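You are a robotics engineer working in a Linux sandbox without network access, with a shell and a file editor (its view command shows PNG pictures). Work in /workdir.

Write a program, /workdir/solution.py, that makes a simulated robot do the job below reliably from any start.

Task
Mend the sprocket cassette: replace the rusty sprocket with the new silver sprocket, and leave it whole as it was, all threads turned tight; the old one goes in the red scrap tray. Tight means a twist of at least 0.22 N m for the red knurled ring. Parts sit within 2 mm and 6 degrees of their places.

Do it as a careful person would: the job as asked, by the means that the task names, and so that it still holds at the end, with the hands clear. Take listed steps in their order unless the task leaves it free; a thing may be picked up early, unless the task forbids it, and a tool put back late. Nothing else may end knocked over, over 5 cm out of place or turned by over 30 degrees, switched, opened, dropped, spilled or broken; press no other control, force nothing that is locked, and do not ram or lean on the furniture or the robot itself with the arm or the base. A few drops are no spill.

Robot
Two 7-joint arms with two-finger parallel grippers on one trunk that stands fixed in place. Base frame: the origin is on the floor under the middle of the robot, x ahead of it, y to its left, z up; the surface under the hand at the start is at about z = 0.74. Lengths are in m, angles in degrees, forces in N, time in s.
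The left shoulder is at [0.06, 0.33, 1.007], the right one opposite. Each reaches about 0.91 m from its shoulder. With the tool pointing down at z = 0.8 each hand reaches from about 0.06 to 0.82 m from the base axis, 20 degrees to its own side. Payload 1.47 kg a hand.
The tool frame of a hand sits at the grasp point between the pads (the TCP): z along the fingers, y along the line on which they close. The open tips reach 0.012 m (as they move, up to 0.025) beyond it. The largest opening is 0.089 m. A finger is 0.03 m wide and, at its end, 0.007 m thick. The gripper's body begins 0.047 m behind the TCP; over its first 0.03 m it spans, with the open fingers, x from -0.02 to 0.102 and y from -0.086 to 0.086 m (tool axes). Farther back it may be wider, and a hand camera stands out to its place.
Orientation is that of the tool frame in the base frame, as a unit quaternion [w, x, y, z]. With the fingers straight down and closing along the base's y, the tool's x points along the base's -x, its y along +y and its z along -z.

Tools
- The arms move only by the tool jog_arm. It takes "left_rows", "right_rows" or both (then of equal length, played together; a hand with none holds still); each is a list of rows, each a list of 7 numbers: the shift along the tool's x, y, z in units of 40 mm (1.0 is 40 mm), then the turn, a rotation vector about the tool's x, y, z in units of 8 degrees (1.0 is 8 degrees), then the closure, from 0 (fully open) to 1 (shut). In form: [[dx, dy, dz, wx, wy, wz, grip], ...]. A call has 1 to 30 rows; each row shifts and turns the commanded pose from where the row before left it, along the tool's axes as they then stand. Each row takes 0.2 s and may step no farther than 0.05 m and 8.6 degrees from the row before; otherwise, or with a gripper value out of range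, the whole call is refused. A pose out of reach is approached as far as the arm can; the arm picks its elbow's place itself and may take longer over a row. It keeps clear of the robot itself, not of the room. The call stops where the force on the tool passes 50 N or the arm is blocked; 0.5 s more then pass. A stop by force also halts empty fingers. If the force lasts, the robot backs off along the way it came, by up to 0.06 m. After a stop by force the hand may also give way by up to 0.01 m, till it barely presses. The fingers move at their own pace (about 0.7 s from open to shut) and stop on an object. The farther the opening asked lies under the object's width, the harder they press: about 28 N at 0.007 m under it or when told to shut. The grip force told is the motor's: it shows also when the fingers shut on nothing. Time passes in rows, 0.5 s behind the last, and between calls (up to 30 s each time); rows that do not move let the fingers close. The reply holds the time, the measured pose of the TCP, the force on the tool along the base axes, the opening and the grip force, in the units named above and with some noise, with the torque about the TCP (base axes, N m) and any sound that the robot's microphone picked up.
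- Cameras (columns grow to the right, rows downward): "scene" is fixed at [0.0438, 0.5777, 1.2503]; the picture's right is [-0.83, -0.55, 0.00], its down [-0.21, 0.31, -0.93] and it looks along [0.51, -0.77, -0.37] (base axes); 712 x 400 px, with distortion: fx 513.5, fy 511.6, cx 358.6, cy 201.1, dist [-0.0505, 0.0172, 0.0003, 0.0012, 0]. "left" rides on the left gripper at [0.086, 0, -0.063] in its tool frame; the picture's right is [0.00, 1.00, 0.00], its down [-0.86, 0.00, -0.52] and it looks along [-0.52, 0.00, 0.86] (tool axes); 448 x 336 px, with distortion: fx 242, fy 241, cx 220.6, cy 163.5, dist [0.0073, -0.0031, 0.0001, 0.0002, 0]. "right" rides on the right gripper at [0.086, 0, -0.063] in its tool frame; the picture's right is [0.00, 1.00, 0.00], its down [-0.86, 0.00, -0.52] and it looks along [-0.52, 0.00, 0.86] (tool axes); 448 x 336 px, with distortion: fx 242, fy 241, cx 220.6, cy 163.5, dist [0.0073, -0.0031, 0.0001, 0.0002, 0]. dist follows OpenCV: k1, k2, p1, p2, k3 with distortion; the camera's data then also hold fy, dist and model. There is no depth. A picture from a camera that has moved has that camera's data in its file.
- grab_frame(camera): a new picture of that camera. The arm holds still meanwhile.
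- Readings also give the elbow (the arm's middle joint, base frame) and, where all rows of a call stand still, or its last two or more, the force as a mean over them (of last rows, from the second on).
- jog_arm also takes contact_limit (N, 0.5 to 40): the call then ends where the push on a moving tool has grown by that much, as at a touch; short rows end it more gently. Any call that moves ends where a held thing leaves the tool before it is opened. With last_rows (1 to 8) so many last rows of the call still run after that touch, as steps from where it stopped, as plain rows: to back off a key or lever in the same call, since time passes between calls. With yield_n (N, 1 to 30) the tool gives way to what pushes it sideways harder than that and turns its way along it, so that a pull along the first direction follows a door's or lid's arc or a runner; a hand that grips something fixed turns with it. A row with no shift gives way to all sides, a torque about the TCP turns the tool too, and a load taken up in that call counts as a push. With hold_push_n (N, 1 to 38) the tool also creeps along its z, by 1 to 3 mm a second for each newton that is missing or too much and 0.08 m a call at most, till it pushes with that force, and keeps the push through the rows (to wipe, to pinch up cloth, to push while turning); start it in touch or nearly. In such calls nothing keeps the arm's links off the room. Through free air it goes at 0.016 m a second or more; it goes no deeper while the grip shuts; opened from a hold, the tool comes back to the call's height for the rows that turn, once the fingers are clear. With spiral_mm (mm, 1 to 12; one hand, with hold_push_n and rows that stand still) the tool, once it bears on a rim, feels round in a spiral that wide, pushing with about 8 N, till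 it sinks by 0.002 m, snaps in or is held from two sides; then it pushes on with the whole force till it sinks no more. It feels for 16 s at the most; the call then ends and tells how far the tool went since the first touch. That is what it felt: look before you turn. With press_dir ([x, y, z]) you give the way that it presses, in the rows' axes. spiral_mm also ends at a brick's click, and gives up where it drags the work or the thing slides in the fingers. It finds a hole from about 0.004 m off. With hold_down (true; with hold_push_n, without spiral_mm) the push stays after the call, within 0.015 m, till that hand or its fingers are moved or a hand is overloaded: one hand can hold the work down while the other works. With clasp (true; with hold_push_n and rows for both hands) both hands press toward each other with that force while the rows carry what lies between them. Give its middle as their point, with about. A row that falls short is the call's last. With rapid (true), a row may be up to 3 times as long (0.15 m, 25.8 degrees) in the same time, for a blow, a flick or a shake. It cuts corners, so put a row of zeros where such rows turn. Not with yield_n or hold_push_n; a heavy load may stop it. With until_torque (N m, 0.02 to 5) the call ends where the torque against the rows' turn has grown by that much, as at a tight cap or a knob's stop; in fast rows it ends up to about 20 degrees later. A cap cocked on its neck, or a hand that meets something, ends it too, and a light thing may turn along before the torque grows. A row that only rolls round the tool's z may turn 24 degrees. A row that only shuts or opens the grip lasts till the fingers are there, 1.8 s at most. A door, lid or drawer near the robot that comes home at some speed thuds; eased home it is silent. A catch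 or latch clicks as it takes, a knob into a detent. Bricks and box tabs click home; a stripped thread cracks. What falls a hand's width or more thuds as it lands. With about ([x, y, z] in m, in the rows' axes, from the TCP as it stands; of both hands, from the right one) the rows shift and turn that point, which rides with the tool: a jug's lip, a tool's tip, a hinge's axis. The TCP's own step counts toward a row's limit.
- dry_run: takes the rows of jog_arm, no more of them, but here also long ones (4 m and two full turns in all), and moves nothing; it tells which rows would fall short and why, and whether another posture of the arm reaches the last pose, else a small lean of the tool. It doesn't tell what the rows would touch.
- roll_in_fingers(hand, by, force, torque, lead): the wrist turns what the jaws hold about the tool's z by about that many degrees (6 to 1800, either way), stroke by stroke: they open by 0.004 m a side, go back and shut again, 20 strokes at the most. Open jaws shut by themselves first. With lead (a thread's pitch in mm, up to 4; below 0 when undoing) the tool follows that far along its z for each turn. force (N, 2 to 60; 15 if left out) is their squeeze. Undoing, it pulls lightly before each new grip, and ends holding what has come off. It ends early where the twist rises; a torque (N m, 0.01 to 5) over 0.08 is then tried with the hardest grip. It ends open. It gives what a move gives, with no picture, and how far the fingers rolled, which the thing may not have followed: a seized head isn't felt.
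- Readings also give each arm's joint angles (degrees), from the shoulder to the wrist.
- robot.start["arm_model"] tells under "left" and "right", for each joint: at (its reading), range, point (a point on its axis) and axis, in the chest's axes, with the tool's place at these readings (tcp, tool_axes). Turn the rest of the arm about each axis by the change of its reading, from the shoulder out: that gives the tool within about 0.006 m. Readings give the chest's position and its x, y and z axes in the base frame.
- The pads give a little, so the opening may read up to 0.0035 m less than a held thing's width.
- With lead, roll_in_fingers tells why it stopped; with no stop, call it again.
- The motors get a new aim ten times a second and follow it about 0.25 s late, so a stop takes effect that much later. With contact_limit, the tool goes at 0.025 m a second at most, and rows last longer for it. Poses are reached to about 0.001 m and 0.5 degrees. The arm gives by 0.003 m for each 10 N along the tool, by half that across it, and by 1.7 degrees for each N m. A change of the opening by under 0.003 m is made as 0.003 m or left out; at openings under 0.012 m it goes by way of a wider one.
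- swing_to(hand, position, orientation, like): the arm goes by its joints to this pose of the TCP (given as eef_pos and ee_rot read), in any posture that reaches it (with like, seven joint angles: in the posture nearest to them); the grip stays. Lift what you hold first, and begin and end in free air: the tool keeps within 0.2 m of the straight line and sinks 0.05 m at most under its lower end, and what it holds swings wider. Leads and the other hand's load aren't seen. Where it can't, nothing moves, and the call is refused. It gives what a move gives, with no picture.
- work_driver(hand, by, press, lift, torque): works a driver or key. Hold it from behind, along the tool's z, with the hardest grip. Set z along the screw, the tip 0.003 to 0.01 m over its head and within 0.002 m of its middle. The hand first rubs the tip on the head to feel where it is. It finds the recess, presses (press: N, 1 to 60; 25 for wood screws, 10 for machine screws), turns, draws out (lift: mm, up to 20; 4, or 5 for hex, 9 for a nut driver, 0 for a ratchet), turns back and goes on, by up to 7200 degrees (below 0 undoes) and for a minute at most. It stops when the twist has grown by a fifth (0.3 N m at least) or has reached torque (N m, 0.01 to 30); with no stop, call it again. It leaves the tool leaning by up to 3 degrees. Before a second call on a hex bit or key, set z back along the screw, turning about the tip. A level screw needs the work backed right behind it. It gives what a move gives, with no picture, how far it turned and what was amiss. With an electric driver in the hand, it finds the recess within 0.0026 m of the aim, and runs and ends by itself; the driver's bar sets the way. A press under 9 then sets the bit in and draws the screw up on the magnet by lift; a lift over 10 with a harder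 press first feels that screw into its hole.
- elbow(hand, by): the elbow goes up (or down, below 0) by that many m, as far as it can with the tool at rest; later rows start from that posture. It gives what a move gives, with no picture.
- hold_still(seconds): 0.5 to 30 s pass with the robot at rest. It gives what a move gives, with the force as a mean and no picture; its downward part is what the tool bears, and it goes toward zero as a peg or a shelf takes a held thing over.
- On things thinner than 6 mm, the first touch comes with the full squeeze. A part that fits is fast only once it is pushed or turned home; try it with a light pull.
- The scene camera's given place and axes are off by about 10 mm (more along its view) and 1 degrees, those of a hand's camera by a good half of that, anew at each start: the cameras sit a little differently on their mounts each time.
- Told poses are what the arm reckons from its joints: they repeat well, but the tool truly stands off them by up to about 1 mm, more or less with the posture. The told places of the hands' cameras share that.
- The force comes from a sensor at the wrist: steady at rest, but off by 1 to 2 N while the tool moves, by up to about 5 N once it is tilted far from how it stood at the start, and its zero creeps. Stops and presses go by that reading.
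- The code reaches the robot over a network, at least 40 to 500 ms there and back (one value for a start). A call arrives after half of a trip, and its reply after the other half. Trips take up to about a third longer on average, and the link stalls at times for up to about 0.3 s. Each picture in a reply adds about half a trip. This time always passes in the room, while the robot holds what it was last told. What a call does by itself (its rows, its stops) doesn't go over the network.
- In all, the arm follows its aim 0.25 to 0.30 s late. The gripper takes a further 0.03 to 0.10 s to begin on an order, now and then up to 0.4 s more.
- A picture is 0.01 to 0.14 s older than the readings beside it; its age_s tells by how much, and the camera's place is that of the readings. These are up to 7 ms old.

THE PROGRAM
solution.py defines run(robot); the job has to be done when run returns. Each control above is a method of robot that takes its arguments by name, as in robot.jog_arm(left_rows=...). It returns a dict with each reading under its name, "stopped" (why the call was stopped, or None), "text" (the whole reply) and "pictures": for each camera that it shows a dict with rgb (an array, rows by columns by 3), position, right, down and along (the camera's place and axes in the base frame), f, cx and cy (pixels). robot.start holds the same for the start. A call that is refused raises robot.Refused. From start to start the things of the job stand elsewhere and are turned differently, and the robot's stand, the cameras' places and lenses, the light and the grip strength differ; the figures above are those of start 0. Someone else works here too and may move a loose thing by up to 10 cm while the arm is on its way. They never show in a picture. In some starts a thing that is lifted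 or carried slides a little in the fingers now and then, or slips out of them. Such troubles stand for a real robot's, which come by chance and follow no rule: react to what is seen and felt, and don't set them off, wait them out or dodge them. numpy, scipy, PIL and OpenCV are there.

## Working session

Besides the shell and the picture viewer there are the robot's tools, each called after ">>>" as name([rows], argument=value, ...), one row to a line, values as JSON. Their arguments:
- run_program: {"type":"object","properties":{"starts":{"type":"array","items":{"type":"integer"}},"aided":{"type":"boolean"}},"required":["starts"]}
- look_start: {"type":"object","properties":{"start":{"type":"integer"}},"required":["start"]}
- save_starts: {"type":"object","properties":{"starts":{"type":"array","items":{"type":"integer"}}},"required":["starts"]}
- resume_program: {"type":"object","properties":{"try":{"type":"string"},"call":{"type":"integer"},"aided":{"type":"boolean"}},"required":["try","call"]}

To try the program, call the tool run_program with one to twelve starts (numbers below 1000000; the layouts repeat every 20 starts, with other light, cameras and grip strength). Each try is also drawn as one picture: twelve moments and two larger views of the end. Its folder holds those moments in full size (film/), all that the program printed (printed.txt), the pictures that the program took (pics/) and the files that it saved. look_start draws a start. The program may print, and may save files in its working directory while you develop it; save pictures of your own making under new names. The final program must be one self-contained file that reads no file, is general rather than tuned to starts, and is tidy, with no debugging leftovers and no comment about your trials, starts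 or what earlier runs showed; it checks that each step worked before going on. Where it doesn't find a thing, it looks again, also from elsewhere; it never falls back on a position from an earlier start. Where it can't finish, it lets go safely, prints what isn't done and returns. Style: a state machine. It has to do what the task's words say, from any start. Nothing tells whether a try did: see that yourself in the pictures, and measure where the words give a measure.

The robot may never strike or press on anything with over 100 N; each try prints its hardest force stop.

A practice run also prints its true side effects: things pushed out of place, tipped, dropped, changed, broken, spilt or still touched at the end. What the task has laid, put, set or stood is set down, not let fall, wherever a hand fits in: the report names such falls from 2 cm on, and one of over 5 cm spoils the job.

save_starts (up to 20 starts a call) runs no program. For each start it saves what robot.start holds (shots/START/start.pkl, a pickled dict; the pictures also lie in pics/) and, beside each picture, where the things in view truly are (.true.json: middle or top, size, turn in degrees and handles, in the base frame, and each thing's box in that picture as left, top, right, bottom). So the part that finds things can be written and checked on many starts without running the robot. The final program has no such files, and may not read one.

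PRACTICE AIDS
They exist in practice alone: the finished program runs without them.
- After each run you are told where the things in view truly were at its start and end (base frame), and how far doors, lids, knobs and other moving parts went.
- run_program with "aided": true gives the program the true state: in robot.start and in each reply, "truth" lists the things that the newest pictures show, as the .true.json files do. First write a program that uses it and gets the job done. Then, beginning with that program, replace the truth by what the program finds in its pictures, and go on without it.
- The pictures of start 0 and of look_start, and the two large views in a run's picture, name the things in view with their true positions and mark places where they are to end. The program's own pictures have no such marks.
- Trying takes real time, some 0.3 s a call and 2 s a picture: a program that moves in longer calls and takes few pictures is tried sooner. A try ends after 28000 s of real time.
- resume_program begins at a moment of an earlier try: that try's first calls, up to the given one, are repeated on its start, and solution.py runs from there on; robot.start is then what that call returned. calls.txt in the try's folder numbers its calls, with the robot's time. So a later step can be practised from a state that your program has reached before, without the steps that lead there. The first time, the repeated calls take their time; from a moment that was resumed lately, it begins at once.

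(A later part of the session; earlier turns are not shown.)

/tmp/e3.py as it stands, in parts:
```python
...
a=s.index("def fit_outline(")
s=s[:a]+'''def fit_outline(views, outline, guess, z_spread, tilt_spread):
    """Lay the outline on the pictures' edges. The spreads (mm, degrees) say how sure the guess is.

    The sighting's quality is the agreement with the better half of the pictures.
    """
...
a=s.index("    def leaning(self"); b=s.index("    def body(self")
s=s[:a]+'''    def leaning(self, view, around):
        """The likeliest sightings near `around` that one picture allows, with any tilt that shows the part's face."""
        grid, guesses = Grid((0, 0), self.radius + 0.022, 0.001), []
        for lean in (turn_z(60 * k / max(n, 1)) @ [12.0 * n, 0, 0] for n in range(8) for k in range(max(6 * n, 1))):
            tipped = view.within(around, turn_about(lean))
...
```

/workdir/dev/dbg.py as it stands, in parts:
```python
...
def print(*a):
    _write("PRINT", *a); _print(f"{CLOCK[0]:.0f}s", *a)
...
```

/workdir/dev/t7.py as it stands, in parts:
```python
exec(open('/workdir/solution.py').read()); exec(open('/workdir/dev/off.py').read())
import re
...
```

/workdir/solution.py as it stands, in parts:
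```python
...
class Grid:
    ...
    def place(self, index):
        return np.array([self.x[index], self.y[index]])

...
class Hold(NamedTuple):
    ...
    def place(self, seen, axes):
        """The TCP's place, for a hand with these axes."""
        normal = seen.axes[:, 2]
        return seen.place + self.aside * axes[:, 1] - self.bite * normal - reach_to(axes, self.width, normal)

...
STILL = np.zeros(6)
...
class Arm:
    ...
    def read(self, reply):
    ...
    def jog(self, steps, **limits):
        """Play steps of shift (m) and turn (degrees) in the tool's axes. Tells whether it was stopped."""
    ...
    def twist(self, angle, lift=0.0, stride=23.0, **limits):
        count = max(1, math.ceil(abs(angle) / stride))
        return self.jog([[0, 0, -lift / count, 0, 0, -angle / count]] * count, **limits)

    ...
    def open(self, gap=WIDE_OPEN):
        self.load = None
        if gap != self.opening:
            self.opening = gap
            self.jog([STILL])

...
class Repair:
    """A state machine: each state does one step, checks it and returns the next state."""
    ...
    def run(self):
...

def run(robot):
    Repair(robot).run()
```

>>> run_program(starts=[173,174,175,176,177,178,179,180,181,182,183,184])

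```text
start 173: the program ran to its end; ended at 540 s after 356 calls; force stops 0; side effects: none; picture: runs/062_start173/film.png
truly, at the start (base frame, m): new silver sprocket middle [0.419, 0.074, 0.766], turned -113.0 degrees; gold sprocket middle [0.58, -0.02, 0.879], turned -90.0 degrees; black sprocket middle [0.58, -0.02, 0.884], turned -90.0 degrees; red knurled ring middle [0.58, -0.02, 0.888], turned -90.0 degrees; rusty sprocket middle [0.58, -0.02, 0.874], turned -90.0 degrees; scrap tray top [0.562, -0.241, 0.744], turned -119.0 degrees; sprocket board middle [0.484, 0.128, 0.754], turned -113.0 degrees; red scrap tray middle [0.562, -0.241, 0.752], turned -119.0 degrees
truly, at the end (base frame, m): new silver sprocket middle [0.58, -0.019, 0.874], turned -90.0 degrees; gold sprocket middle [0.58, -0.019, 0.879], turned -90.0 degrees; black sprocket middle [0.58, -0.02, 0.884], turned -90.0 degrees; red knurled ring middle [0.58, -0.02, 0.888], turned -164.0 degrees; rusty sprocket middle [0.562, -0.24, 0.746], turned -89.0 degrees; scrap tray top [0.562, -0.241, 0.744], turned -119.0 degrees; red peg cap middle [0.555, 0.42, 0.763], turned -90.0 degrees; red peg cap middle [0.555, 0.368, 0.763], turned -90.0 degrees
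The cassette is mended and the rusty sprocket lies in the scrap tray.

start 174: the program ran to its end; ended at 584 s after 381 calls; force stops 0; side effects: none; picture: runs/062_start174/film.png
truly, at the start (base frame, m): new silver sprocket middle [0.403, 0.174, 0.766], turned -97.0 degrees; gold sprocket middle [0.48, 0.03, 0.879], turned -90.0 degrees; black sprocket middle [0.48, 0.03, 0.884], turned -90.0 degrees; red knurled ring middle [0.48, 0.03, 0.888], turned -90.0 degrees; rusty sprocket middle [0.48, 0.03, 0.874], turned -90.0 degrees; scrap tray top [0.489, -0.172, 0.744], turned -97.0 degrees; red scrap tray middle [0.489, -0.172, 0.752], turned -97.0 degrees; sprocket board middle [0.45, 0.245, 0.754], turned -97.0 degrees
truly, at the end (base frame, m): new silver sprocket middle [0.48, 0.03, 0.874], turned -90.0 degrees; gold sprocket middle [0.48, 0.03, 0.879], turned -90.0 degrees; black sprocket middle [0.48, 0.03, 0.884], turned -90.0 degrees; red knurled ring middle [0.48, 0.03, 0.888], turned 176.0 degrees; rusty sprocket middle [0.488, -0.172, 0.746], turned -121.0 degrees; scrap tray top [0.489, -0.172, 0.744], turned -97.0 degrees; sprocket board middle [0.45, 0.245, 0.754], turned -97.0 degrees; dome board middle [0.517, 0.444, 0.752], turned -90.0 degrees
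the gold sprocket slipped out of the fingers
The cassette is mended and the rusty sprocket lies in the scrap tray.

start 175: the program ran to its end; ended at 858 s after 531 calls; force stops 0; side effects: none; picture: runs/062_start175/film.png
truly, at the start (base frame, m): new silver sprocket middle [0.528, 0.18, 0.766], turned -100.0 degrees; gold sprocket middle [0.58, 0.03, 0.879], turned -90.0 degrees; black sprocket middle [0.58, 0.03, 0.884], turned -90.0 degrees; red knurled ring middle [0.58, 0.03, 0.888], turned -90.0 degrees; rusty sprocket middle [0.58, 0.03, 0.874], turned -90.0 degrees; scrap tray top [0.484, -0.158, 0.744], turned -66.0 degrees; red scrap tray middle [0.484, -0.158, 0.752], turned -66.0 degrees; sprocket board middle [0.578, 0.248, 0.754], turned -100.0 degrees
truly, at the end (base frame, m): new silver sprocket middle [0.58, 0.03, 0.874], turned -90.0 degrees; gold sprocket middle [0.58, 0.03, 0.879], turned -90.0 degrees; black sprocket middle [0.58, 0.03, 0.884], turned -90.0 degrees; red knurled ring middle [0.58, 0.03, 0.888], turned 140.0 degrees; rusty sprocket middle [0.483, -0.158, 0.746], turned -114.0 degrees; scrap tray top [0.484, -0.158, 0.744], turned -66.0 degrees
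the gold sprocket slipped out of the fingers
the gold sprocket slipped out of the fingers
the black sprocket has slid in the fingers
the red ring slipped out of the fingers
the ring is not tight yet
The cassette is mended and the rusty sprocket lies in the scrap tray.

start 176: the program ran to its end; ended at 621 s after 398 calls; force stops 0; side effects: none; picture: runs/062_start176/film.png
truly, at the start (base frame, m): new silver sprocket middle [0.63, 0.215, 0.766], turned -78.0 degrees; gold sprocket middle [0.68, 0.08, 0.879], turned -90.0 degrees; black sprocket middle [0.68, 0.08, 0.884], turned -90.0 degrees; red knurled ring middle [0.68, 0.08, 0.888], turned -90.0 degrees; rusty sprocket middle [0.68, 0.08, 0.874], turned -90.0 degrees; scrap tray top [0.692, -0.122, 0.744], turned -95.0 degrees; sprocket board middle [0.652, 0.297, 0.754], turned -78.0 degrees
truly, at the end (base frame, m): new silver sprocket middle [0.68, 0.08, 0.874], turned -90.0 degrees; gold sprocket middle [0.68, 0.08, 0.879], turned -90.0 degrees; black sprocket middle [0.68, 0.08, 0.884], turned -90.0 degrees; red knurled ring middle [0.68, 0.08, 0.888], turned -9.0 degrees; rusty sprocket middle [0.693, -0.123, 0.746], turned -97.0 degrees; scrap tray top [0.692, -0.122, 0.744], turned -95.0 degrees
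The cassette is mended and the rusty sprocket lies in the scrap tray.

start 177: the program ran to its end; ended at 608 s after 346 calls; force stops 0; side effects: none; picture: runs/062_start177/film.png
truly, at the start (base frame, m): new silver sprocket middle [0.396, 0.207, 0.766], turned -78.0 degrees; gold sprocket middle [0.48, 0.08, 0.879], turned -90.0 degrees; black sprocket middle [0.48, 0.08, 0.884], turned -90.0 degrees; red knurled ring middle [0.48, 0.08, 0.888], turned -90.0 degrees; rusty sprocket middle [0.48, 0.08, 0.874], turned -90.0 degrees; scrap tray top [0.485, -0.144, 0.744], turned -86.0 degrees; red scrap tray middle [0.485, -0.144, 0.752], turned -86.0 degrees; sprocket board middle [0.418, 0.289, 0.754], turned -78.0 degrees
truly, at the end (base frame, m): new silver sprocket middle [0.48, 0.08, 0.874], turned -90.0 degrees; gold sprocket middle [0.48, 0.08, 0.879], turned -90.0 degrees; black sprocket middle [0.48, 0.08, 0.884], turned -90.0 degrees; red knurled ring middle [0.48, 0.08, 0.888], turned -6.0 degrees; rusty sprocket middle [0.484, -0.144, 0.746], turned -113.0 degrees; scrap tray top [0.485, -0.144, 0.744], turned -86.0 degrees; sprocket board middle [0.418, 0.289, 0.754], turned -78.0 degrees; dome board middle [0.517, 0.494, 0.752], turned -90.0 degrees
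The cassette is mended and the rusty sprocket lies in the scrap tray.

start 178: the program ran to its end; ended at 704 s after 437 calls; force stops 0; side effects: none; picture: runs/062_start178/film.png
truly, at the start (base frame, m): new silver sprocket middle [0.569, 0.181, 0.766], turned -71.0 degrees; gold sprocket middle [0.63, 0.08, 0.879], turned -90.0 degrees; black sprocket middle [0.63, 0.08, 0.884], turned -90.0 degrees; red knurled ring middle [0.63, 0.08, 0.888], turned -90.0 degrees; rusty sprocket middle [0.63, 0.08, 0.874], turned -90.0 degrees; scrap tray top [0.666, -0.111, 0.744], turned -73.0 degrees
truly, at the end (base frame, m): new silver sprocket middle [0.63, 0.08, 0.874], turned -90.0 degrees; gold sprocket middle [0.63, 0.08, 0.879], turned -90.0 degrees; black sprocket middle [0.63, 0.08, 0.884], turned -90.0 degrees; red knurled ring middle [0.63, 0.08, 0.888], turned -4.0 degrees; rusty sprocket middle [0.665, -0.11, 0.746], turned -96.0 degrees; scrap tray top [0.666, -0.111, 0.744], turned -73.0 degrees
the silver sprocket has slid in the fingers
the silver sprocket slipped out of the fingers
The cassette is mended and the rusty sprocket lies in the scrap tray.

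start 179: the program ran to its end; ended at 592 s after 358 calls; force stops 0; side effects: none; picture: runs/062_start179/film.png
truly, at the start (base frame, m): new silver sprocket middle [0.439, 0.056, 0.766], turned -82.0 degrees; gold sprocket middle [0.53, -0.07, 0.879], turned -90.0 degrees; black sprocket middle [0.53, -0.07, 0.884], turned -90.0 degrees; red knurled ring middle [0.53, -0.07, 0.888], turned -90.0 degrees; rusty sprocket middle [0.53, -0.07, 0.874], turned -90.0 degrees; scrap tray top [0.546, -0.23, 0.744], turned -84.0 degrees; red scrap tray middle [0.546, -0.23, 0.752], turned -84.0 degrees; sprocket board middle [0.467, 0.136, 0.754], turned -82.0 degrees
truly, at the end (base frame, m): new silver sprocket middle [0.53, -0.07, 0.874], turned -90.0 degrees; gold sprocket middle [0.53, -0.07, 0.879], turned -90.0 degrees; black sprocket middle [0.53, -0.07, 0.884], turned -90.0 degrees; red knurled ring middle [0.53, -0.07, 0.888], turned 168.0 degrees; rusty sprocket middle [0.546, -0.23, 0.746], turned -76.0 degrees; scrap tray top [0.546, -0.23, 0.744], turned -84.0 degrees; red peg cap middle [0.505, 0.37, 0.763], turned -90.0 degrees; red peg cap middle [0.505, 0.318, 0.763], turned -90.0 degrees; brass striker ring middle [0.551, 0.37, 0.763], turned -90.0 degrees; brass striker ring middle [0.551, 0.318, 0.763], turned -90.0 degrees
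the ring is not tight yet
The cassette is mended and the rusty sprocket lies in the scrap tray.

start 180: the program ran to its end; ended at 648 s after 367 calls; force stops 0; side effects: none; picture: runs/062_start180/film.png
truly, at the start (base frame, m): new silver sprocket middle [0.504, 0.053, 0.766], turned -73.0 degrees; gold sprocket middle [0.53, -0.07, 0.879], turned -90.0 degrees; black sprocket middle [0.53, -0.07, 0.884], turned -90.0 degrees; red knurled ring middle [0.53, -0.07, 0.888], turned -90.0 degrees; rusty sprocket middle [0.53, -0.07, 0.874], turned -90.0 degrees; scrap tray top [0.445, -0.216, 0.744], turned -64.0 degrees; sprocket board middle [0.518, 0.137, 0.754], turned -73.0 degrees
truly, at the end (base frame, m): new silver sprocket middle [0.53, -0.07, 0.874], turned -90.0 degrees; gold sprocket middle [0.53, -0.07, 0.879], turned -90.0 degrees; black sprocket middle [0.53, -0.07, 0.884], turned -90.0 degrees; red knurled ring middle [0.53, -0.07, 0.888], turned 163.0 degrees; rusty sprocket middle [0.445, -0.216, 0.746], turned -69.0 degrees; scrap tray top [0.445, -0.216, 0.744], turned -64.0 degrees; red peg cap middle [0.505, 0.37, 0.763], turned -90.0 degrees; red peg cap middle [0.505, 0.318, 0.763], turned -90.0 degrees; brass striker ring middle [0.551, 0.37, 0.763], turned -90.0 degrees; red scrap tray middle [0.445, -0.216, 0.752], turned -64.0 degrees; brass striker ring middle [0.551, 0.318, 0.763], turned -90.0 degrees
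the silver sprocket has slid in the fingers
The cassette is mended and the rusty sprocket lies in the scrap tray.

start 181: the program ran to its end; ended at 662 s after 349 calls; force stops 0; side effects: none; picture: runs/062_start181/film.png
truly, at the start (base frame, m): new silver sprocket middle [0.611, 0.237, 0.766], turned -91.0 degrees; gold sprocket middle [0.68, 0.08, 0.879], turned -90.0 degrees; black sprocket middle [0.68, 0.08, 0.884], turned -90.0 degrees; red knurled ring middle [0.68, 0.08, 0.888], turned -90.0 degrees; rusty sprocket middle [0.68, 0.08, 0.874], turned -90.0 degrees; scrap tray top [0.572, -0.088, 0.744], turned -89.0 degrees
truly, at the end (base frame, m): new silver sprocket middle [0.68, 0.08, 0.874], turned -90.0 degrees; gold sprocket middle [0.68, 0.08, 0.879], turned -90.0 degrees; black sprocket middle [0.68, 0.08, 0.884], turned -90.0 degrees; red knurled ring middle [0.68, 0.08, 0.888], turned -161.0 degrees; rusty sprocket middle [0.573, -0.088, 0.746], turned -136.0 degrees; scrap tray top [0.572, -0.088, 0.744], turned -89.0 degrees
The cassette is mended and the rusty sprocket lies in the scrap tray.

start 182: the program ran to its end; ended at 693 s after 442 calls; force stops 0; side effects: none; picture: runs/062_start182/film.png
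truly, at the start (base frame, m): new silver sprocket middle [0.543, 0.233, 0.766], turned -99.0 degrees; gold sprocket middle [0.58, 0.08, 0.879], turned -90.0 degrees; black sprocket middle [0.58, 0.08, 0.884], turned -90.0 degrees; red knurled ring middle [0.58, 0.08, 0.888], turned -90.0 degrees; rusty sprocket middle [0.58, 0.08, 0.874], turned -90.0 degrees; scrap tray top [0.56, -0.144, 0.744], turned -99.0 degrees; sprocket board middle [0.593, 0.303, 0.754], turned -99.0 degrees
truly, at the end (base frame, m): new silver sprocket middle [0.58, 0.08, 0.874], turned -90.0 degrees; gold sprocket middle [0.58, 0.08, 0.879], turned -90.0 degrees; black sprocket middle [0.58, 0.08, 0.884], turned -90.0 degrees; red knurled ring middle [0.58, 0.08, 0.888], turned -36.0 degrees; rusty sprocket middle [0.561, -0.144, 0.746], turned -141.0 degrees; scrap tray top [0.56, -0.144, 0.744], turned -99.0 degrees
the gold sprocket slipped out of the fingers
the gold sprocket has slid in the fingers
the red ring is not where it was seen
the red ring is not where it was
The cassette is mended and the rusty sprocket lies in the scrap tray.

start 183: the program ran to its end; ended at 560 s after 342 calls; force stops 0; side effects: none; picture: runs/062_start183/film.png
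truly, at the start (base frame, m): new silver sprocket middle [0.365, 0.118, 0.766], turned -98.0 degrees; gold sprocket middle [0.48, -0.02, 0.879], turned -90.0 degrees; black sprocket middle [0.48, -0.02, 0.884], turned -90.0 degrees; red knurled ring middle [0.48, -0.02, 0.888], turned -90.0 degrees; rusty sprocket middle [0.48, -0.02, 0.874], turned -90.0 degrees; scrap tray top [0.437, -0.208, 0.744], turned -79.0 degrees; sprocket board middle [0.413, 0.188, 0.754], turned -98.0 degrees; red peg cap middle [0.455, 0.368, 0.763], turned -90.0 degrees; brass striker ring middle [0.501, 0.368, 0.763], turned -90.0 degrees; red scrap tray middle [0.437, -0.208, 0.752], turned -79.0 degrees; red peg cap middle [0.455, 0.42, 0.763], turned -90.0 degrees
truly, at the end (base frame, m): new silver sprocket middle [0.48, -0.02, 0.874], turned -90.0 degrees; gold sprocket middle [0.48, -0.02, 0.879], turned -90.0 degrees; black sprocket middle [0.48, -0.02, 0.884], turned -90.0 degrees; red knurled ring middle [0.48, -0.02, 0.888], turned 174.0 degrees; rusty sprocket middle [0.437, -0.208, 0.746], turned -79.0 degrees; scrap tray top [0.437, -0.208, 0.744], turned -79.0 degrees; red peg cap middle [0.455, 0.42, 0.763], turned -90.0 degrees; red peg cap middle [0.455, 0.368, 0.763], turned -90.0 degrees; brass striker ring middle [0.501, 0.42, 0.763], turned -90.0 degrees; brass striker ring middle [0.501, 0.368, 0.763], turned -90.0 degrees; dome board middle [0.517, 0.394, 0.752], turned -90.0 degrees; sprocket board middle [0.413, 0.188, 0.754], turned -98.0 degrees; red scrap tray middle [0.437, -0.208, 0.752], turned -79.0 degrees; bell dome middle [0.565, 0.394, 0.765], turned -90.0 degrees
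The cassette is mended and the rusty sprocket lies in the scrap tray.

start 184: the program ran to its end; ended at 661 s after 393 calls; force stops 0; side effects: none; picture: runs/062_start184/film.png
truly, at the start (base frame, m): new silver sprocket middle [0.463, 0.23, 0.766], turned -102.0 degrees; gold sprocket middle [0.48, 0.08, 0.879], turned -90.0 degrees; black sprocket middle [0.48, 0.08, 0.884], turned -90.0 degrees; red knurled ring middle [0.48, 0.08, 0.888], turned -90.0 degrees; rusty sprocket middle [0.48, 0.08, 0.874], turned -90.0 degrees; scrap tray top [0.373, -0.001, 0.744], turned -56.0 degrees; red scrap tray middle [0.373, -0.001, 0.752], turned -56.0 degrees; sprocket board middle [0.516, 0.297, 0.754], turned -102.0 degrees; red peg cap middle [0.455, 0.468, 0.763], turned -90.0 degrees; brass striker ring middle [0.501, 0.468, 0.763], turned -90.0 degrees; red peg cap middle [0.455, 0.52, 0.763], turned -90.0 degrees; brass striker ring middle [0.501, 0.52, 0.763], turned -90.0 degrees; dome board middle [0.517, 0.494, 0.752], turned -90.0 degrees; bell dome middle [0.565, 0.494, 0.765], turned -90.0 degrees
truly, at the end (base frame, m): new silver sprocket middle [0.48, 0.08, 0.874], turned -90.0 degrees; gold sprocket middle [0.48, 0.08, 0.879], turned -90.0 degrees; black sprocket middle [0.48, 0.08, 0.884], turned -90.0 degrees; red knurled ring middle [0.48, 0.08, 0.888], turned 156.0 degrees; rusty sprocket middle [0.375, 0.0, 0.746], turned -90.0 degrees; scrap tray top [0.373, -0.001, 0.744], turned -56.0 degrees; sprocket board middle [0.516, 0.297, 0.754], turned -102.0 degrees; dome board middle [0.517, 0.494, 0.752], turned -90.0 degrees
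the gold sprocket slipped out of the fingers
The cassette is mended and the rusty sprocket lies in the scrap tray.
```

```bash
cd /workdir && cp solution.py /tmp/solution_final_062.py && for s in 175 179 173 182; do echo "== $s"; ls runs/062_start$s; grep -n "roll_in" runs/062_start$s/calls.txt | cut -c1-400; done
```

```text
== 175
calls.txt
film
film.png
pics
printed.txt
solution.py
510:510 818.1 s roll_in_fingers
522:522 845.1 s roll_in_fingers
== 179
calls.txt
film
film.png
pics
printed.txt
solution.py
338:338 550.8 s roll_in_fingers
350:350 579.0 s roll_in_fingers
== 173
calls.txt
film
film.png
pics
printed.txt
solution.py
348:348 527.3 s roll_in_fingers
== 182
calls.txt
film
film.png
pics
printed.txt
solution.py
434:434 680.4 s roll_in_fingers
```

View /workdir/runs/062_start175/film.png

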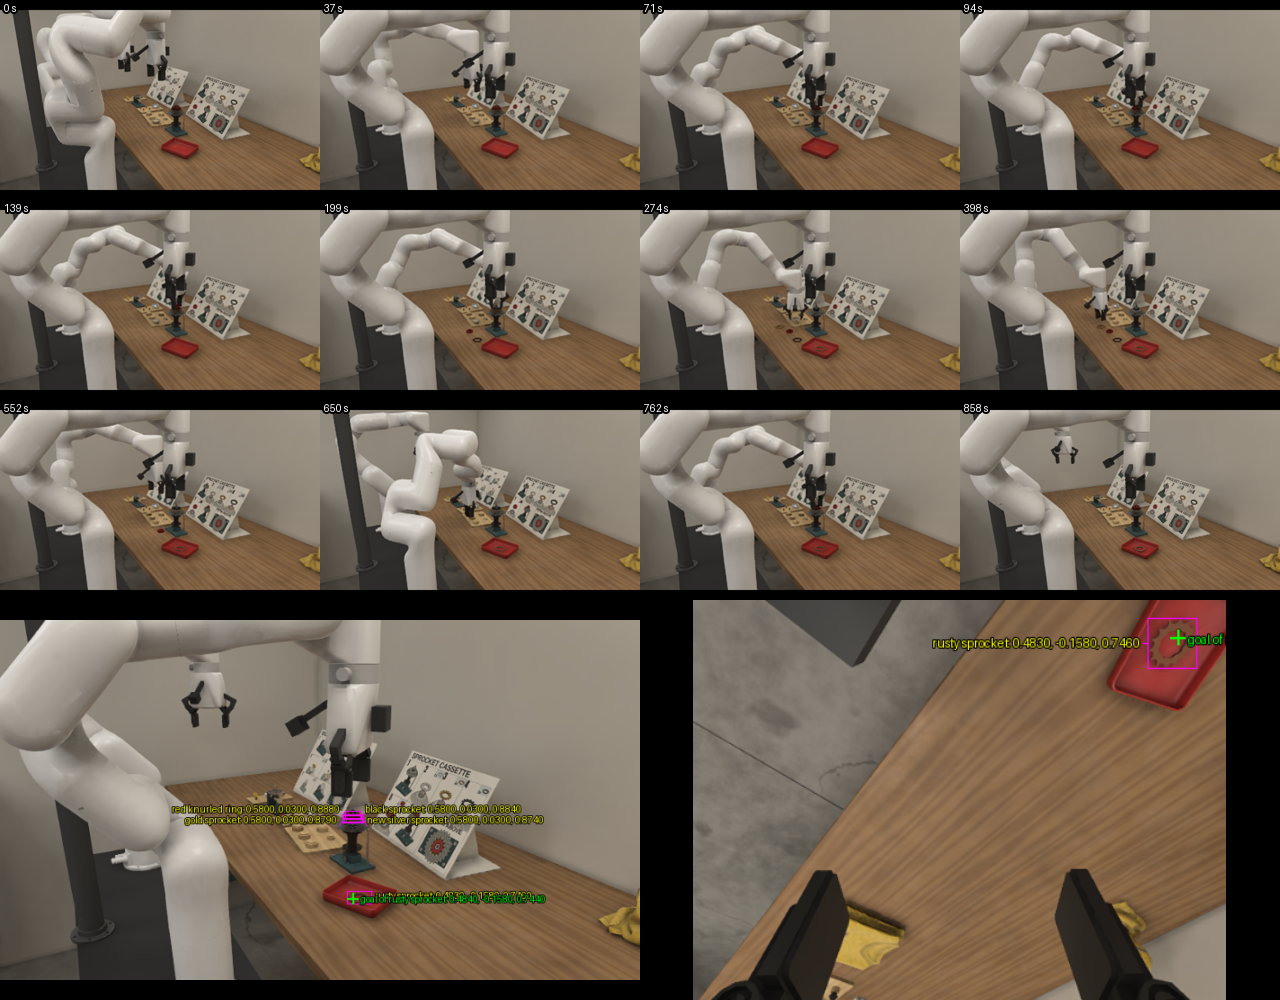

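```bash
cd /workdir && tail -n 24 runs/062_start179/calls.txt && cp solution.py /tmp/solution_final_062.py && python3 - <<'E'
src=open('/tmp/solution_final_062.py').read()
src=src.replace("def run(robot):\n    Repair(robot).run()", '''def run(robot):
    print("stopped:", robot.start["stopped"])
    print(robot.start["text"][:700])
    job = Repair(robot)
    arm = min(job.arms, key=lambda a: a.place[2])
    arm.opening = arm.gap
    arm.open(0.0)
    print("gap", arm.gap, "squeeze", arm.squeeze)
    arm.jog([STILL]*3)
    zero, yaw0 = arm.torque[2], arm.yaw
    for k in range(10):
        arm.twist(0.6)
        arm.jog([STILL]*3)
        print("undo %.1f deg: torque %.3f" % (arm.yaw - yaw0, arm.torque[2] - zero))
''')
open('/workdir/solution.py','w').write(src)
E
tail -n 16 solution.py
```

```text
335 532.1 s jog_arm
336 533.4 s jog_arm
337 534.7 s jog_arm
338 550.8 s roll_in_fingers
339 552.0 s jog_arm
340 553.1 s jog_arm
341 555.2 s jog_arm
342 556.3 s jog_arm
343 557.4 s jog_arm
344 559.6 s jog_arm
345 560.7 s jog_arm
346 562.0 s jog_arm
347 563.6 s jog_arm
348 564.9 s jog_arm
349 566.0 s jog_arm
350 579.0 s roll_in_fingers
351 580.1 s jog_arm
352 581.4 s jog_arm
353 583.4 s jog_arm
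354 584.5 s jog_arm
355 585.8 s jog_arm
356 586.9 s jog_arm
357 588.2 s jog_arm
358 592.3 s swing_to

def run(robot):
    print("stopped:", robot.start["stopped"])
    print(robot.start["text"][:700])
    job = Repair(robot)
    arm = min(job.arms, key=lambda a: a.place[2])
    arm.opening = arm.gap
    arm.open(0.0)
    print("gap", arm.gap, "squeeze", arm.squeeze)
    arm.jog([STILL]*3)
    zero, yaw0 = arm.torque[2], arm.yaw
    for k in range(10):
        arm.twist(0.6)
        arm.jog([STILL]*3)
        print("undo %.1f deg: torque %.3f" % (arm.yaw - yaw0, arm.torque[2] - zero))
```

>>> resume_program(try="062_start179", call=338)

```text
start 179: the program ran to its end; ended at 577 s after 22 calls; force stops 0; side effects: cassette ring is still touched; picture: runs/063_start179/film.png
truly, at the start (base frame, m): new silver sprocket middle [0.439, 0.056, 0.766], turned -82.0 degrees; gold sprocket middle [0.53, -0.07, 0.879], turned -90.0 degrees; black sprocket middle [0.53, -0.07, 0.884], turned -90.0 degrees; red knurled ring middle [0.53, -0.07, 0.888], turned -90.0 degrees; rusty sprocket middle [0.53, -0.07, 0.874], turned -90.0 degrees; scrap tray top [0.546, -0.23, 0.744], turned -84.0 degrees; red scrap tray middle [0.546, -0.23, 0.752], turned -84.0 degrees; sprocket board middle [0.467, 0.136, 0.754], turned -82.0 degrees
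truly, at the end (base frame, m): new silver sprocket middle [0.53, -0.07, 0.874], turned -90.0 degrees; gold sprocket middle [0.53, -0.07, 0.879], turned -90.0 degrees; black sprocket middle [0.53, -0.07, 0.884], turned -90.0 degrees; red knurled ring middle [0.53, -0.07, 0.888], turned 169.0 degrees; rusty sprocket middle [0.546, -0.23, 0.746], turned -76.0 degrees; scrap tray top [0.546, -0.23, 0.744], turned -84.0 degrees; red scrap tray middle [0.546, -0.23, 0.752], turned -84.0 degrees; sprocket board middle [0.467, 0.136, 0.754], turned -82.0 degrees; cassette leaflet middle [0.826, -0.067, 0.873], turned -88.0 degrees; red peg cap middle [0.505, 0.37, 0.763], turned -90.0 degrees; brass striker ring middle [0.551, 0.318, 0.763], turned -90.0 degrees; red peg cap middle [0.505, 0.318, 0.763], turned -90.0 degrees; brass striker ring middle [0.551, 0.37, 0.763], turned -90.0 degrees; bell dome middle [0.615, 0.344, 0.765], turned -90.0 degrees; dome board middle [0.567, 0.344, 0.752], turned -90.0 degrees
stopped: None
time_s: 550.8
left_eef_pos: [0.2998, 0.3999, 1.1196]
left_ee_rot: [0.001, -0.422, 0.907, 0.0]
left_ft_force: [0.0, -0.2, 0.1]
left_mean force: [0.01, -0.04, 0.01]
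left_torque: [0.01, 0.0, 0.01]
left_finger_gap: 0.0889
left_finger_force: 0.0
left_joint angles: [-4.7, -43.2, -6.6, 127.5, -4.6, 95.5, -140.1]
left_elbow: [-0.1032, 0.3231, 1.2558]
right_eef_pos: [0.5293, -0.0695, 0.9132]
right_ee_rot: [0.0, 0.863, -0.505, 0.001]
right_ft_force: [0.4, -0.3, 0.5]
right_mean force: [0.35, -0.27, 0.56]
right_torque: [0.06, 0.08, -0.01]
right_finger_gap: 0.0584
right_finger_force: 0.0
right_joint angles: [30.0, 15.4, -1.1, 106.5, 0.2, 57.9, 89.6]
right_elbow: [0.1721, -0.266, 1.275]
chest position: [0
gap 0.0392 squeeze 27.9
undo 0.3 deg: torque -0.140
undo 0.8 deg: torque -0.250
undo 1.2 deg: torque -0.220
undo 1.7 deg: torque -0.210
undo 2.5 deg: torque -0.320
undo 2.9 deg: torque -0.230
undo 3.5 deg: torque -0.190
undo 4.5 deg: torque -0.130
undo 4.9 deg: torque -0.160
undo 5.6 deg: torque -0.160
```

>>> resume_program(try="062_start179", call=350)

```text
start 179: the program ran to its end; ended at 604 s after 22 calls; force stops 0; side effects: cassette ring is still touched; picture: runs/064_start179/film.png
truly, at the start (base frame, m): new silver sprocket middle [0.439, 0.056, 0.766], turned -82.0 degrees; gold sprocket middle [0.53, -0.07, 0.879], turned -90.0 degrees; black sprocket middle [0.53, -0.07, 0.884], turned -90.0 degrees; red knurled ring middle [0.53, -0.07, 0.888], turned -90.0 degrees; rusty sprocket middle [0.53, -0.07, 0.874], turned -90.0 degrees; scrap tray top [0.546, -0.23, 0.744], turned -84.0 degrees; red scrap tray middle [0.546, -0.23, 0.752], turned -84.0 degrees; sprocket board middle [0.467, 0.136, 0.754], turned -82.0 degrees
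truly, at the end (base frame, m): new silver sprocket middle [0.53, -0.07, 0.874], turned -90.0 degrees; gold sprocket middle [0.53, -0.07, 0.879], turned -90.0 degrees; black sprocket middle [0.53, -0.07, 0.884], turned -90.0 degrees; red knurled ring middle [0.53, -0.07, 0.888], turned 168.0 degrees; rusty sprocket middle [0.546, -0.23, 0.746], turned -76.0 degrees; scrap tray top [0.546, -0.23, 0.744], turned -84.0 degrees; red scrap tray middle [0.546, -0.23, 0.752], turned -84.0 degrees; sprocket board middle [0.467, 0.136, 0.754], turned -82.0 degrees; cassette leaflet middle [0.826, -0.067, 0.873], turned -88.0 degrees; red peg cap middle [0.505, 0.37, 0.763], turned -90.0 degrees; brass striker ring middle [0.551, 0.318, 0.763], turned -90.0 degrees; red peg cap middle [0.505, 0.318, 0.763], turned -90.0 degrees; brass striker ring middle [0.551, 0.37, 0.763], turned -90.0 degrees; bell dome middle [0.615, 0.344, 0.765], turned -90.0 degrees; dome board middle [0.567, 0.344, 0.752], turned -90.0 degrees
stopped: the twist at the wrist rose to the torque asked for
time_s: 579.0
left_eef_pos: [0.2998, 0.3999, 1.1196]
left_ee_rot: [0.001, -0.422, 0.907, 0.0]
left_ft_force: [0.1, -0.1, 0.1]
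left_mean force: [0.19, -0.17, -0.03]
left_torque: [0.01, 0.02, 0.01]
left_finger_gap: 0.0889
left_finger_force: 0.0
left_joint angles: [-4.7, -43.2, -6.6, 127.5, -4.6, 95.5, -140.0]
left_elbow: [-0.1032, 0.3231, 1.2558]
right_eef_pos: [0.5285, -0.0696, 0.9137]
right_ee_rot: [0.002, 0.995, 0.098, 0.001]
right_ft_force: [0.4, -0.1, 0.5]
right_mean force: [0.33, -0.16, 0.43]
right_torque: [0.04, 0.06, 0.0]
right_finger_gap: 0.0595
right_finger_force: 0.0
right_joint angles: [22.7, 15.4, 7.0, 106.6, -2.4, 58.1, 19.6]
right_elbow: [0.1761, -0.275, 1.276]
chest position: [
gap 0.0392 squeeze 27.9
undo 0.6 deg: torque -0.120
undo 0.9 deg: torque -0.340
undo 1.4 deg: torque -0.250
undo 1.8 deg: torque -0.280
undo 2.5 deg: torque -0.310
undo 3.2 deg: torque -0.450
undo 3.6 deg: torque -0.480
undo 4.4 deg: torque -0.160
undo 4.7 deg: torque -0.310
undo 5.4 deg: torque -0.460
```

>>> resume_program(try="062_start175", call=522)

```text
start 175: the program ran to its end; ended at 877 s after 22 calls; force stops 0; side effects: cassette ring is still touched; picture: runs/065_start175/film.png
truly, at the start (base frame, m): new silver sprocket middle [0.528, 0.18, 0.766], turned -100.0 degrees; gold sprocket middle [0.58, 0.03, 0.879], turned -90.0 degrees; black sprocket middle [0.58, 0.03, 0.884], turned -90.0 degrees; red knurled ring middle [0.58, 0.03, 0.888], turned -90.0 degrees; rusty sprocket middle [0.58, 0.03, 0.874], turned -90.0 degrees; scrap tray top [0.484, -0.158, 0.744], turned -66.0 degrees; red scrap tray middle [0.484, -0.158, 0.752], turned -66.0 degrees; sprocket board middle [0.578, 0.248, 0.754], turned -100.0 degrees
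truly, at the end (base frame, m): new silver sprocket middle [0.58, 0.03, 0.874], turned -90.0 degrees; gold sprocket middle [0.58, 0.03, 0.879], turned -90.0 degrees; black sprocket middle [0.58, 0.03, 0.884], turned -90.0 degrees; red knurled ring middle [0.58, 0.03, 0.888], turned 120.0 degrees; rusty sprocket middle [0.483, -0.158, 0.746], turned -114.0 degrees; scrap tray top [0.484, -0.158, 0.744], turned -66.0 degrees; red scrap tray middle [0.484, -0.158, 0.752], turned -66.0 degrees; sprocket board middle [0.578, 0.248, 0.754], turned -100.0 degrees; cassette leaflet middle [0.857, 0.015, 0.873], turned -97.0 degrees; brass striker ring middle [0.601, 0.418, 0.763], turned -90.0 degrees; red peg cap middle [0.555, 0.418, 0.763], turned -90.0 degrees; bell dome middle [0.665, 0.444, 0.765], turned -90.0 degrees; dome board middle [0.617, 0.444, 0.752], turned -90.0 degrees
stopped: the twist at the wrist rose to the torque asked for
time_s: 852.9
left_eef_pos: [0.5792, 0.0307, 0.9145]
left_ee_rot: [0.002, 0.949, -0.314, -0.004]
left_ft_force: [0.9, -0.5, -0.6]
left_mean force: [0.88, -0.54, -0.58]
left_torque: [0.08, 0.12, 0.0]
left_finger_gap: 0.0585
left_finger_force: 0.0
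left_joint angles: [22.9, 28.1, 8.8, 88.0, -4.3, 64.7, -4.1]
left_elbow: [0.226, 0.2512, 1.2411]
right_eef_pos: [0.2997, -0.4001, 1.12]
right_ee_rot: [0.002, 0.423, 0.906, 0.0]
right_ft_force: [0.4, -0.1, -0.2]
right_mean force: [0.43, -0.04, -0.24]
right_torque: [0.03, 0.05, 0.01]
right_finger_gap: 0.0884
right_finger_force: 0.1
right_joint angles: [-5.1, -43.3, -6.4, 127.4, -4.5, 95.4, -140.1]
right_elbow: [-0.1029, -0.321, 1.256]
chest position: [
gap 0.0391 squeeze 25.6
undo 0.4 deg: torque -0.240
undo 0.7 deg: torque -0.270
undo 1.6 deg: torque -0.380
undo 1.9 deg: torque -0.380
undo 2.5 deg: torque -0.440
undo 3.2 deg: torque -0.490
undo 3.7 deg: torque -0.560
undo 4.2 deg: torque -0.560
undo 4.8 deg: torque -0.430
undo 5.1 deg: torque -0.430
```

>>> resume_program(try="062_start173", call=348)

```text
start 173: the program ran to its end; ended at 550 s after 22 calls; force stops 0; side effects: cassette ring is still touched; picture: runs/066_start173/film.png
truly, at the start (base frame, m): new silver sprocket middle [0.419, 0.074, 0.766], turned -113.0 degrees; gold sprocket middle [0.58, -0.02, 0.879], turned -90.0 degrees; black sprocket middle [0.58, -0.02, 0.884], turned -90.0 degrees; red knurled ring middle [0.58, -0.02, 0.888], turned -90.0 degrees; rusty sprocket middle [0.58, -0.02, 0.874], turned -90.0 degrees; scrap tray top [0.562, -0.241, 0.744], turned -119.0 degrees; sprocket board middle [0.484, 0.128, 0.754], turned -113.0 degrees; red scrap tray middle [0.562, -0.241, 0.752], turned -119.0 degrees
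truly, at the end (base frame, m): new silver sprocket middle [0.58, -0.019, 0.874], turned -90.0 degrees; gold sprocket middle [0.58, -0.019, 0.879], turned -90.0 degrees; black sprocket middle [0.58, -0.02, 0.884], turned -90.0 degrees; red knurled ring middle [0.58, -0.02, 0.888], turned -164.0 degrees; rusty sprocket middle [0.562, -0.24, 0.746], turned -89.0 degrees; scrap tray top [0.562, -0.241, 0.744], turned -119.0 degrees; sprocket board middle [0.484, 0.128, 0.754], turned -113.0 degrees; red scrap tray middle [0.562, -0.241, 0.752], turned -119.0 degrees; cassette leaflet middle [0.898, 0.032, 0.873], turned -79.0 degrees; brass striker ring middle [0.601, 0.368, 0.763], turned -90.0 degrees; red peg cap middle [0.555, 0.368, 0.763], turned -90.0 degrees; red peg cap middle [0.555, 0.42, 0.763], turned -90.0 degrees; bell dome middle [0.665, 0.394, 0.765], turned -90.0 degrees; dome board middle [0.617, 0.394, 0.752], turned -90.0 degrees
stopped: the twist at the wrist rose to the torque asked for
time_s: 527.3
left_eef_pos: [0.3006, 0.3994, 1.1203]
left_ee_rot: [-0.001, -0.421, 0.907, 0.0]
left_ft_force: [-0.7, -0.5, -0.3]
left_mean force: [-0.74, -0.46, -0.23]
left_torque: [0.1, -0.11, 0.02]
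left_finger_gap: 0.0889
left_finger_force: 0.1
left_joint angles: [-4.6, -42.8, -6.6, 127.1, -4.5, 95.7, -140.1]
left_elbow: [-0.1009, 0.3231, 1.2571]
right_eef_pos: [0.5794, -0.0197, 0.9143]
right_ee_rot: [0.0, 0.993, 0.115, 0.003]
right_ft_force: [0.3, -0.6, -0.9]
right_mean force: [0.14, -0.56, -0.72]
right_torque: [0.08, 0.04, 0.01]
right_finger_gap: 0.0583
right_finger_force: 0.1
right_joint angles: [18.0, 29.4, 16.5, 87.1, -9.1, 64.6, 23.1]
right_elbow: [0.234, -0.258, 1.2371]
chest positi
gap 0.0392 squeeze 27.4
undo 0.5 deg: torque -0.050
undo 0.9 deg: torque -0.140
undo 1.5 deg: torque -0.100
undo 2.2 deg: torque -0.270
undo 2.4 deg: torque -0.290
undo 3.1 deg: torque -0.250
undo 3.7 deg: torque -0.360
undo 4.3 deg: torque -0.110
undo 4.9 deg: torque -0.280
undo 5.3 deg: torque -0.260
```

```bash
cd /workdir && cp /tmp/solution_final_062.py solution.py && cmp solution.py runs/062_start184/solution.py && echo "identical to the file that ran on 173-184" && tail -n 4 solution.py && python3 -m py_compile solution.py && grep -nE 'open\(["'"'"']|pickle|truth|DBG|import os' solution.py
```

```text
identical to the file that ran on 173-184


def run(robot):
    Repair(robot).run()
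```

View /workdir/runs/062_start184/film.png

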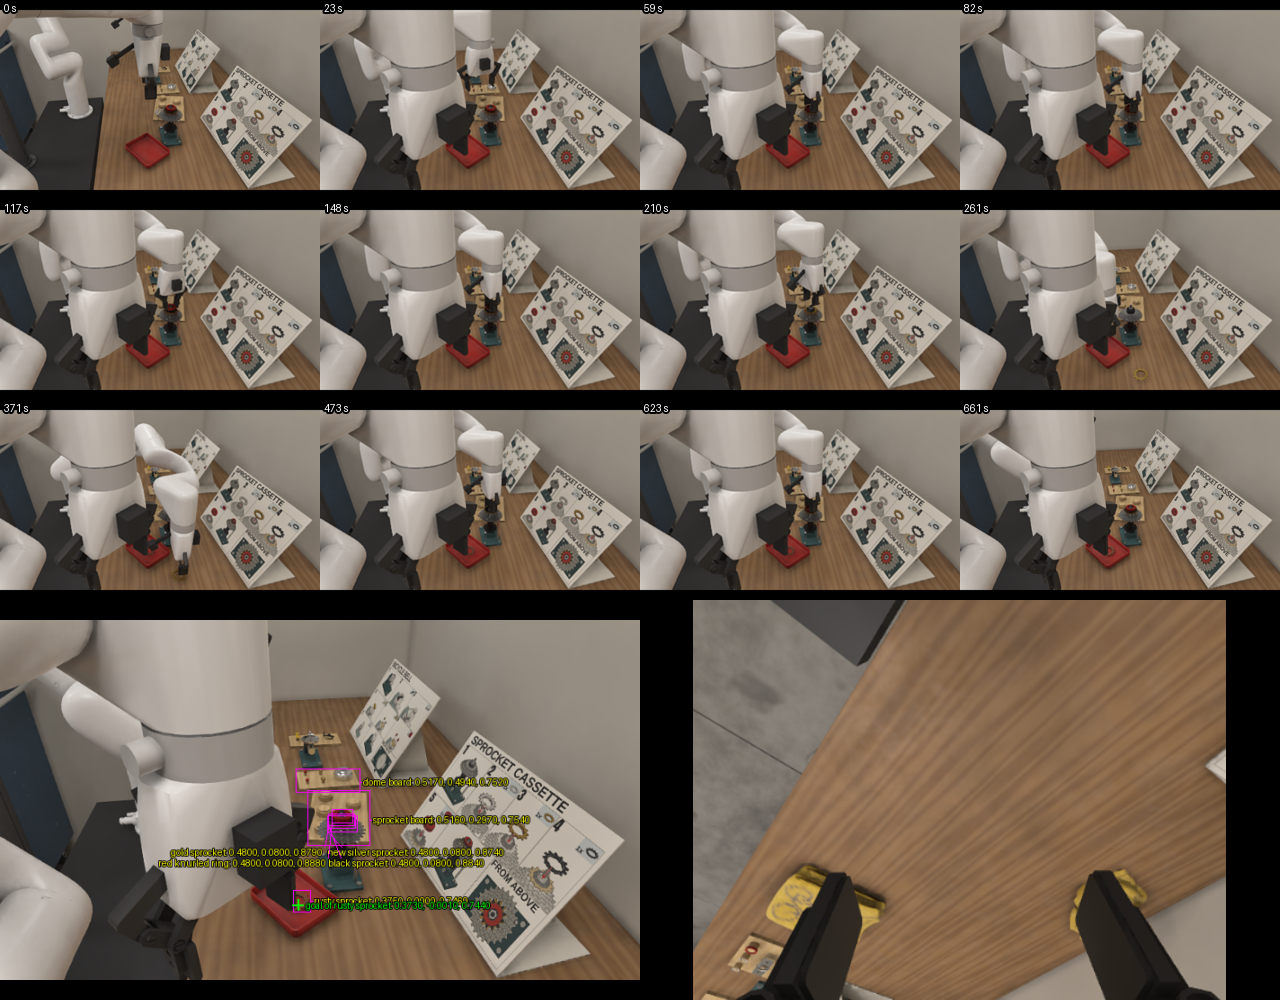

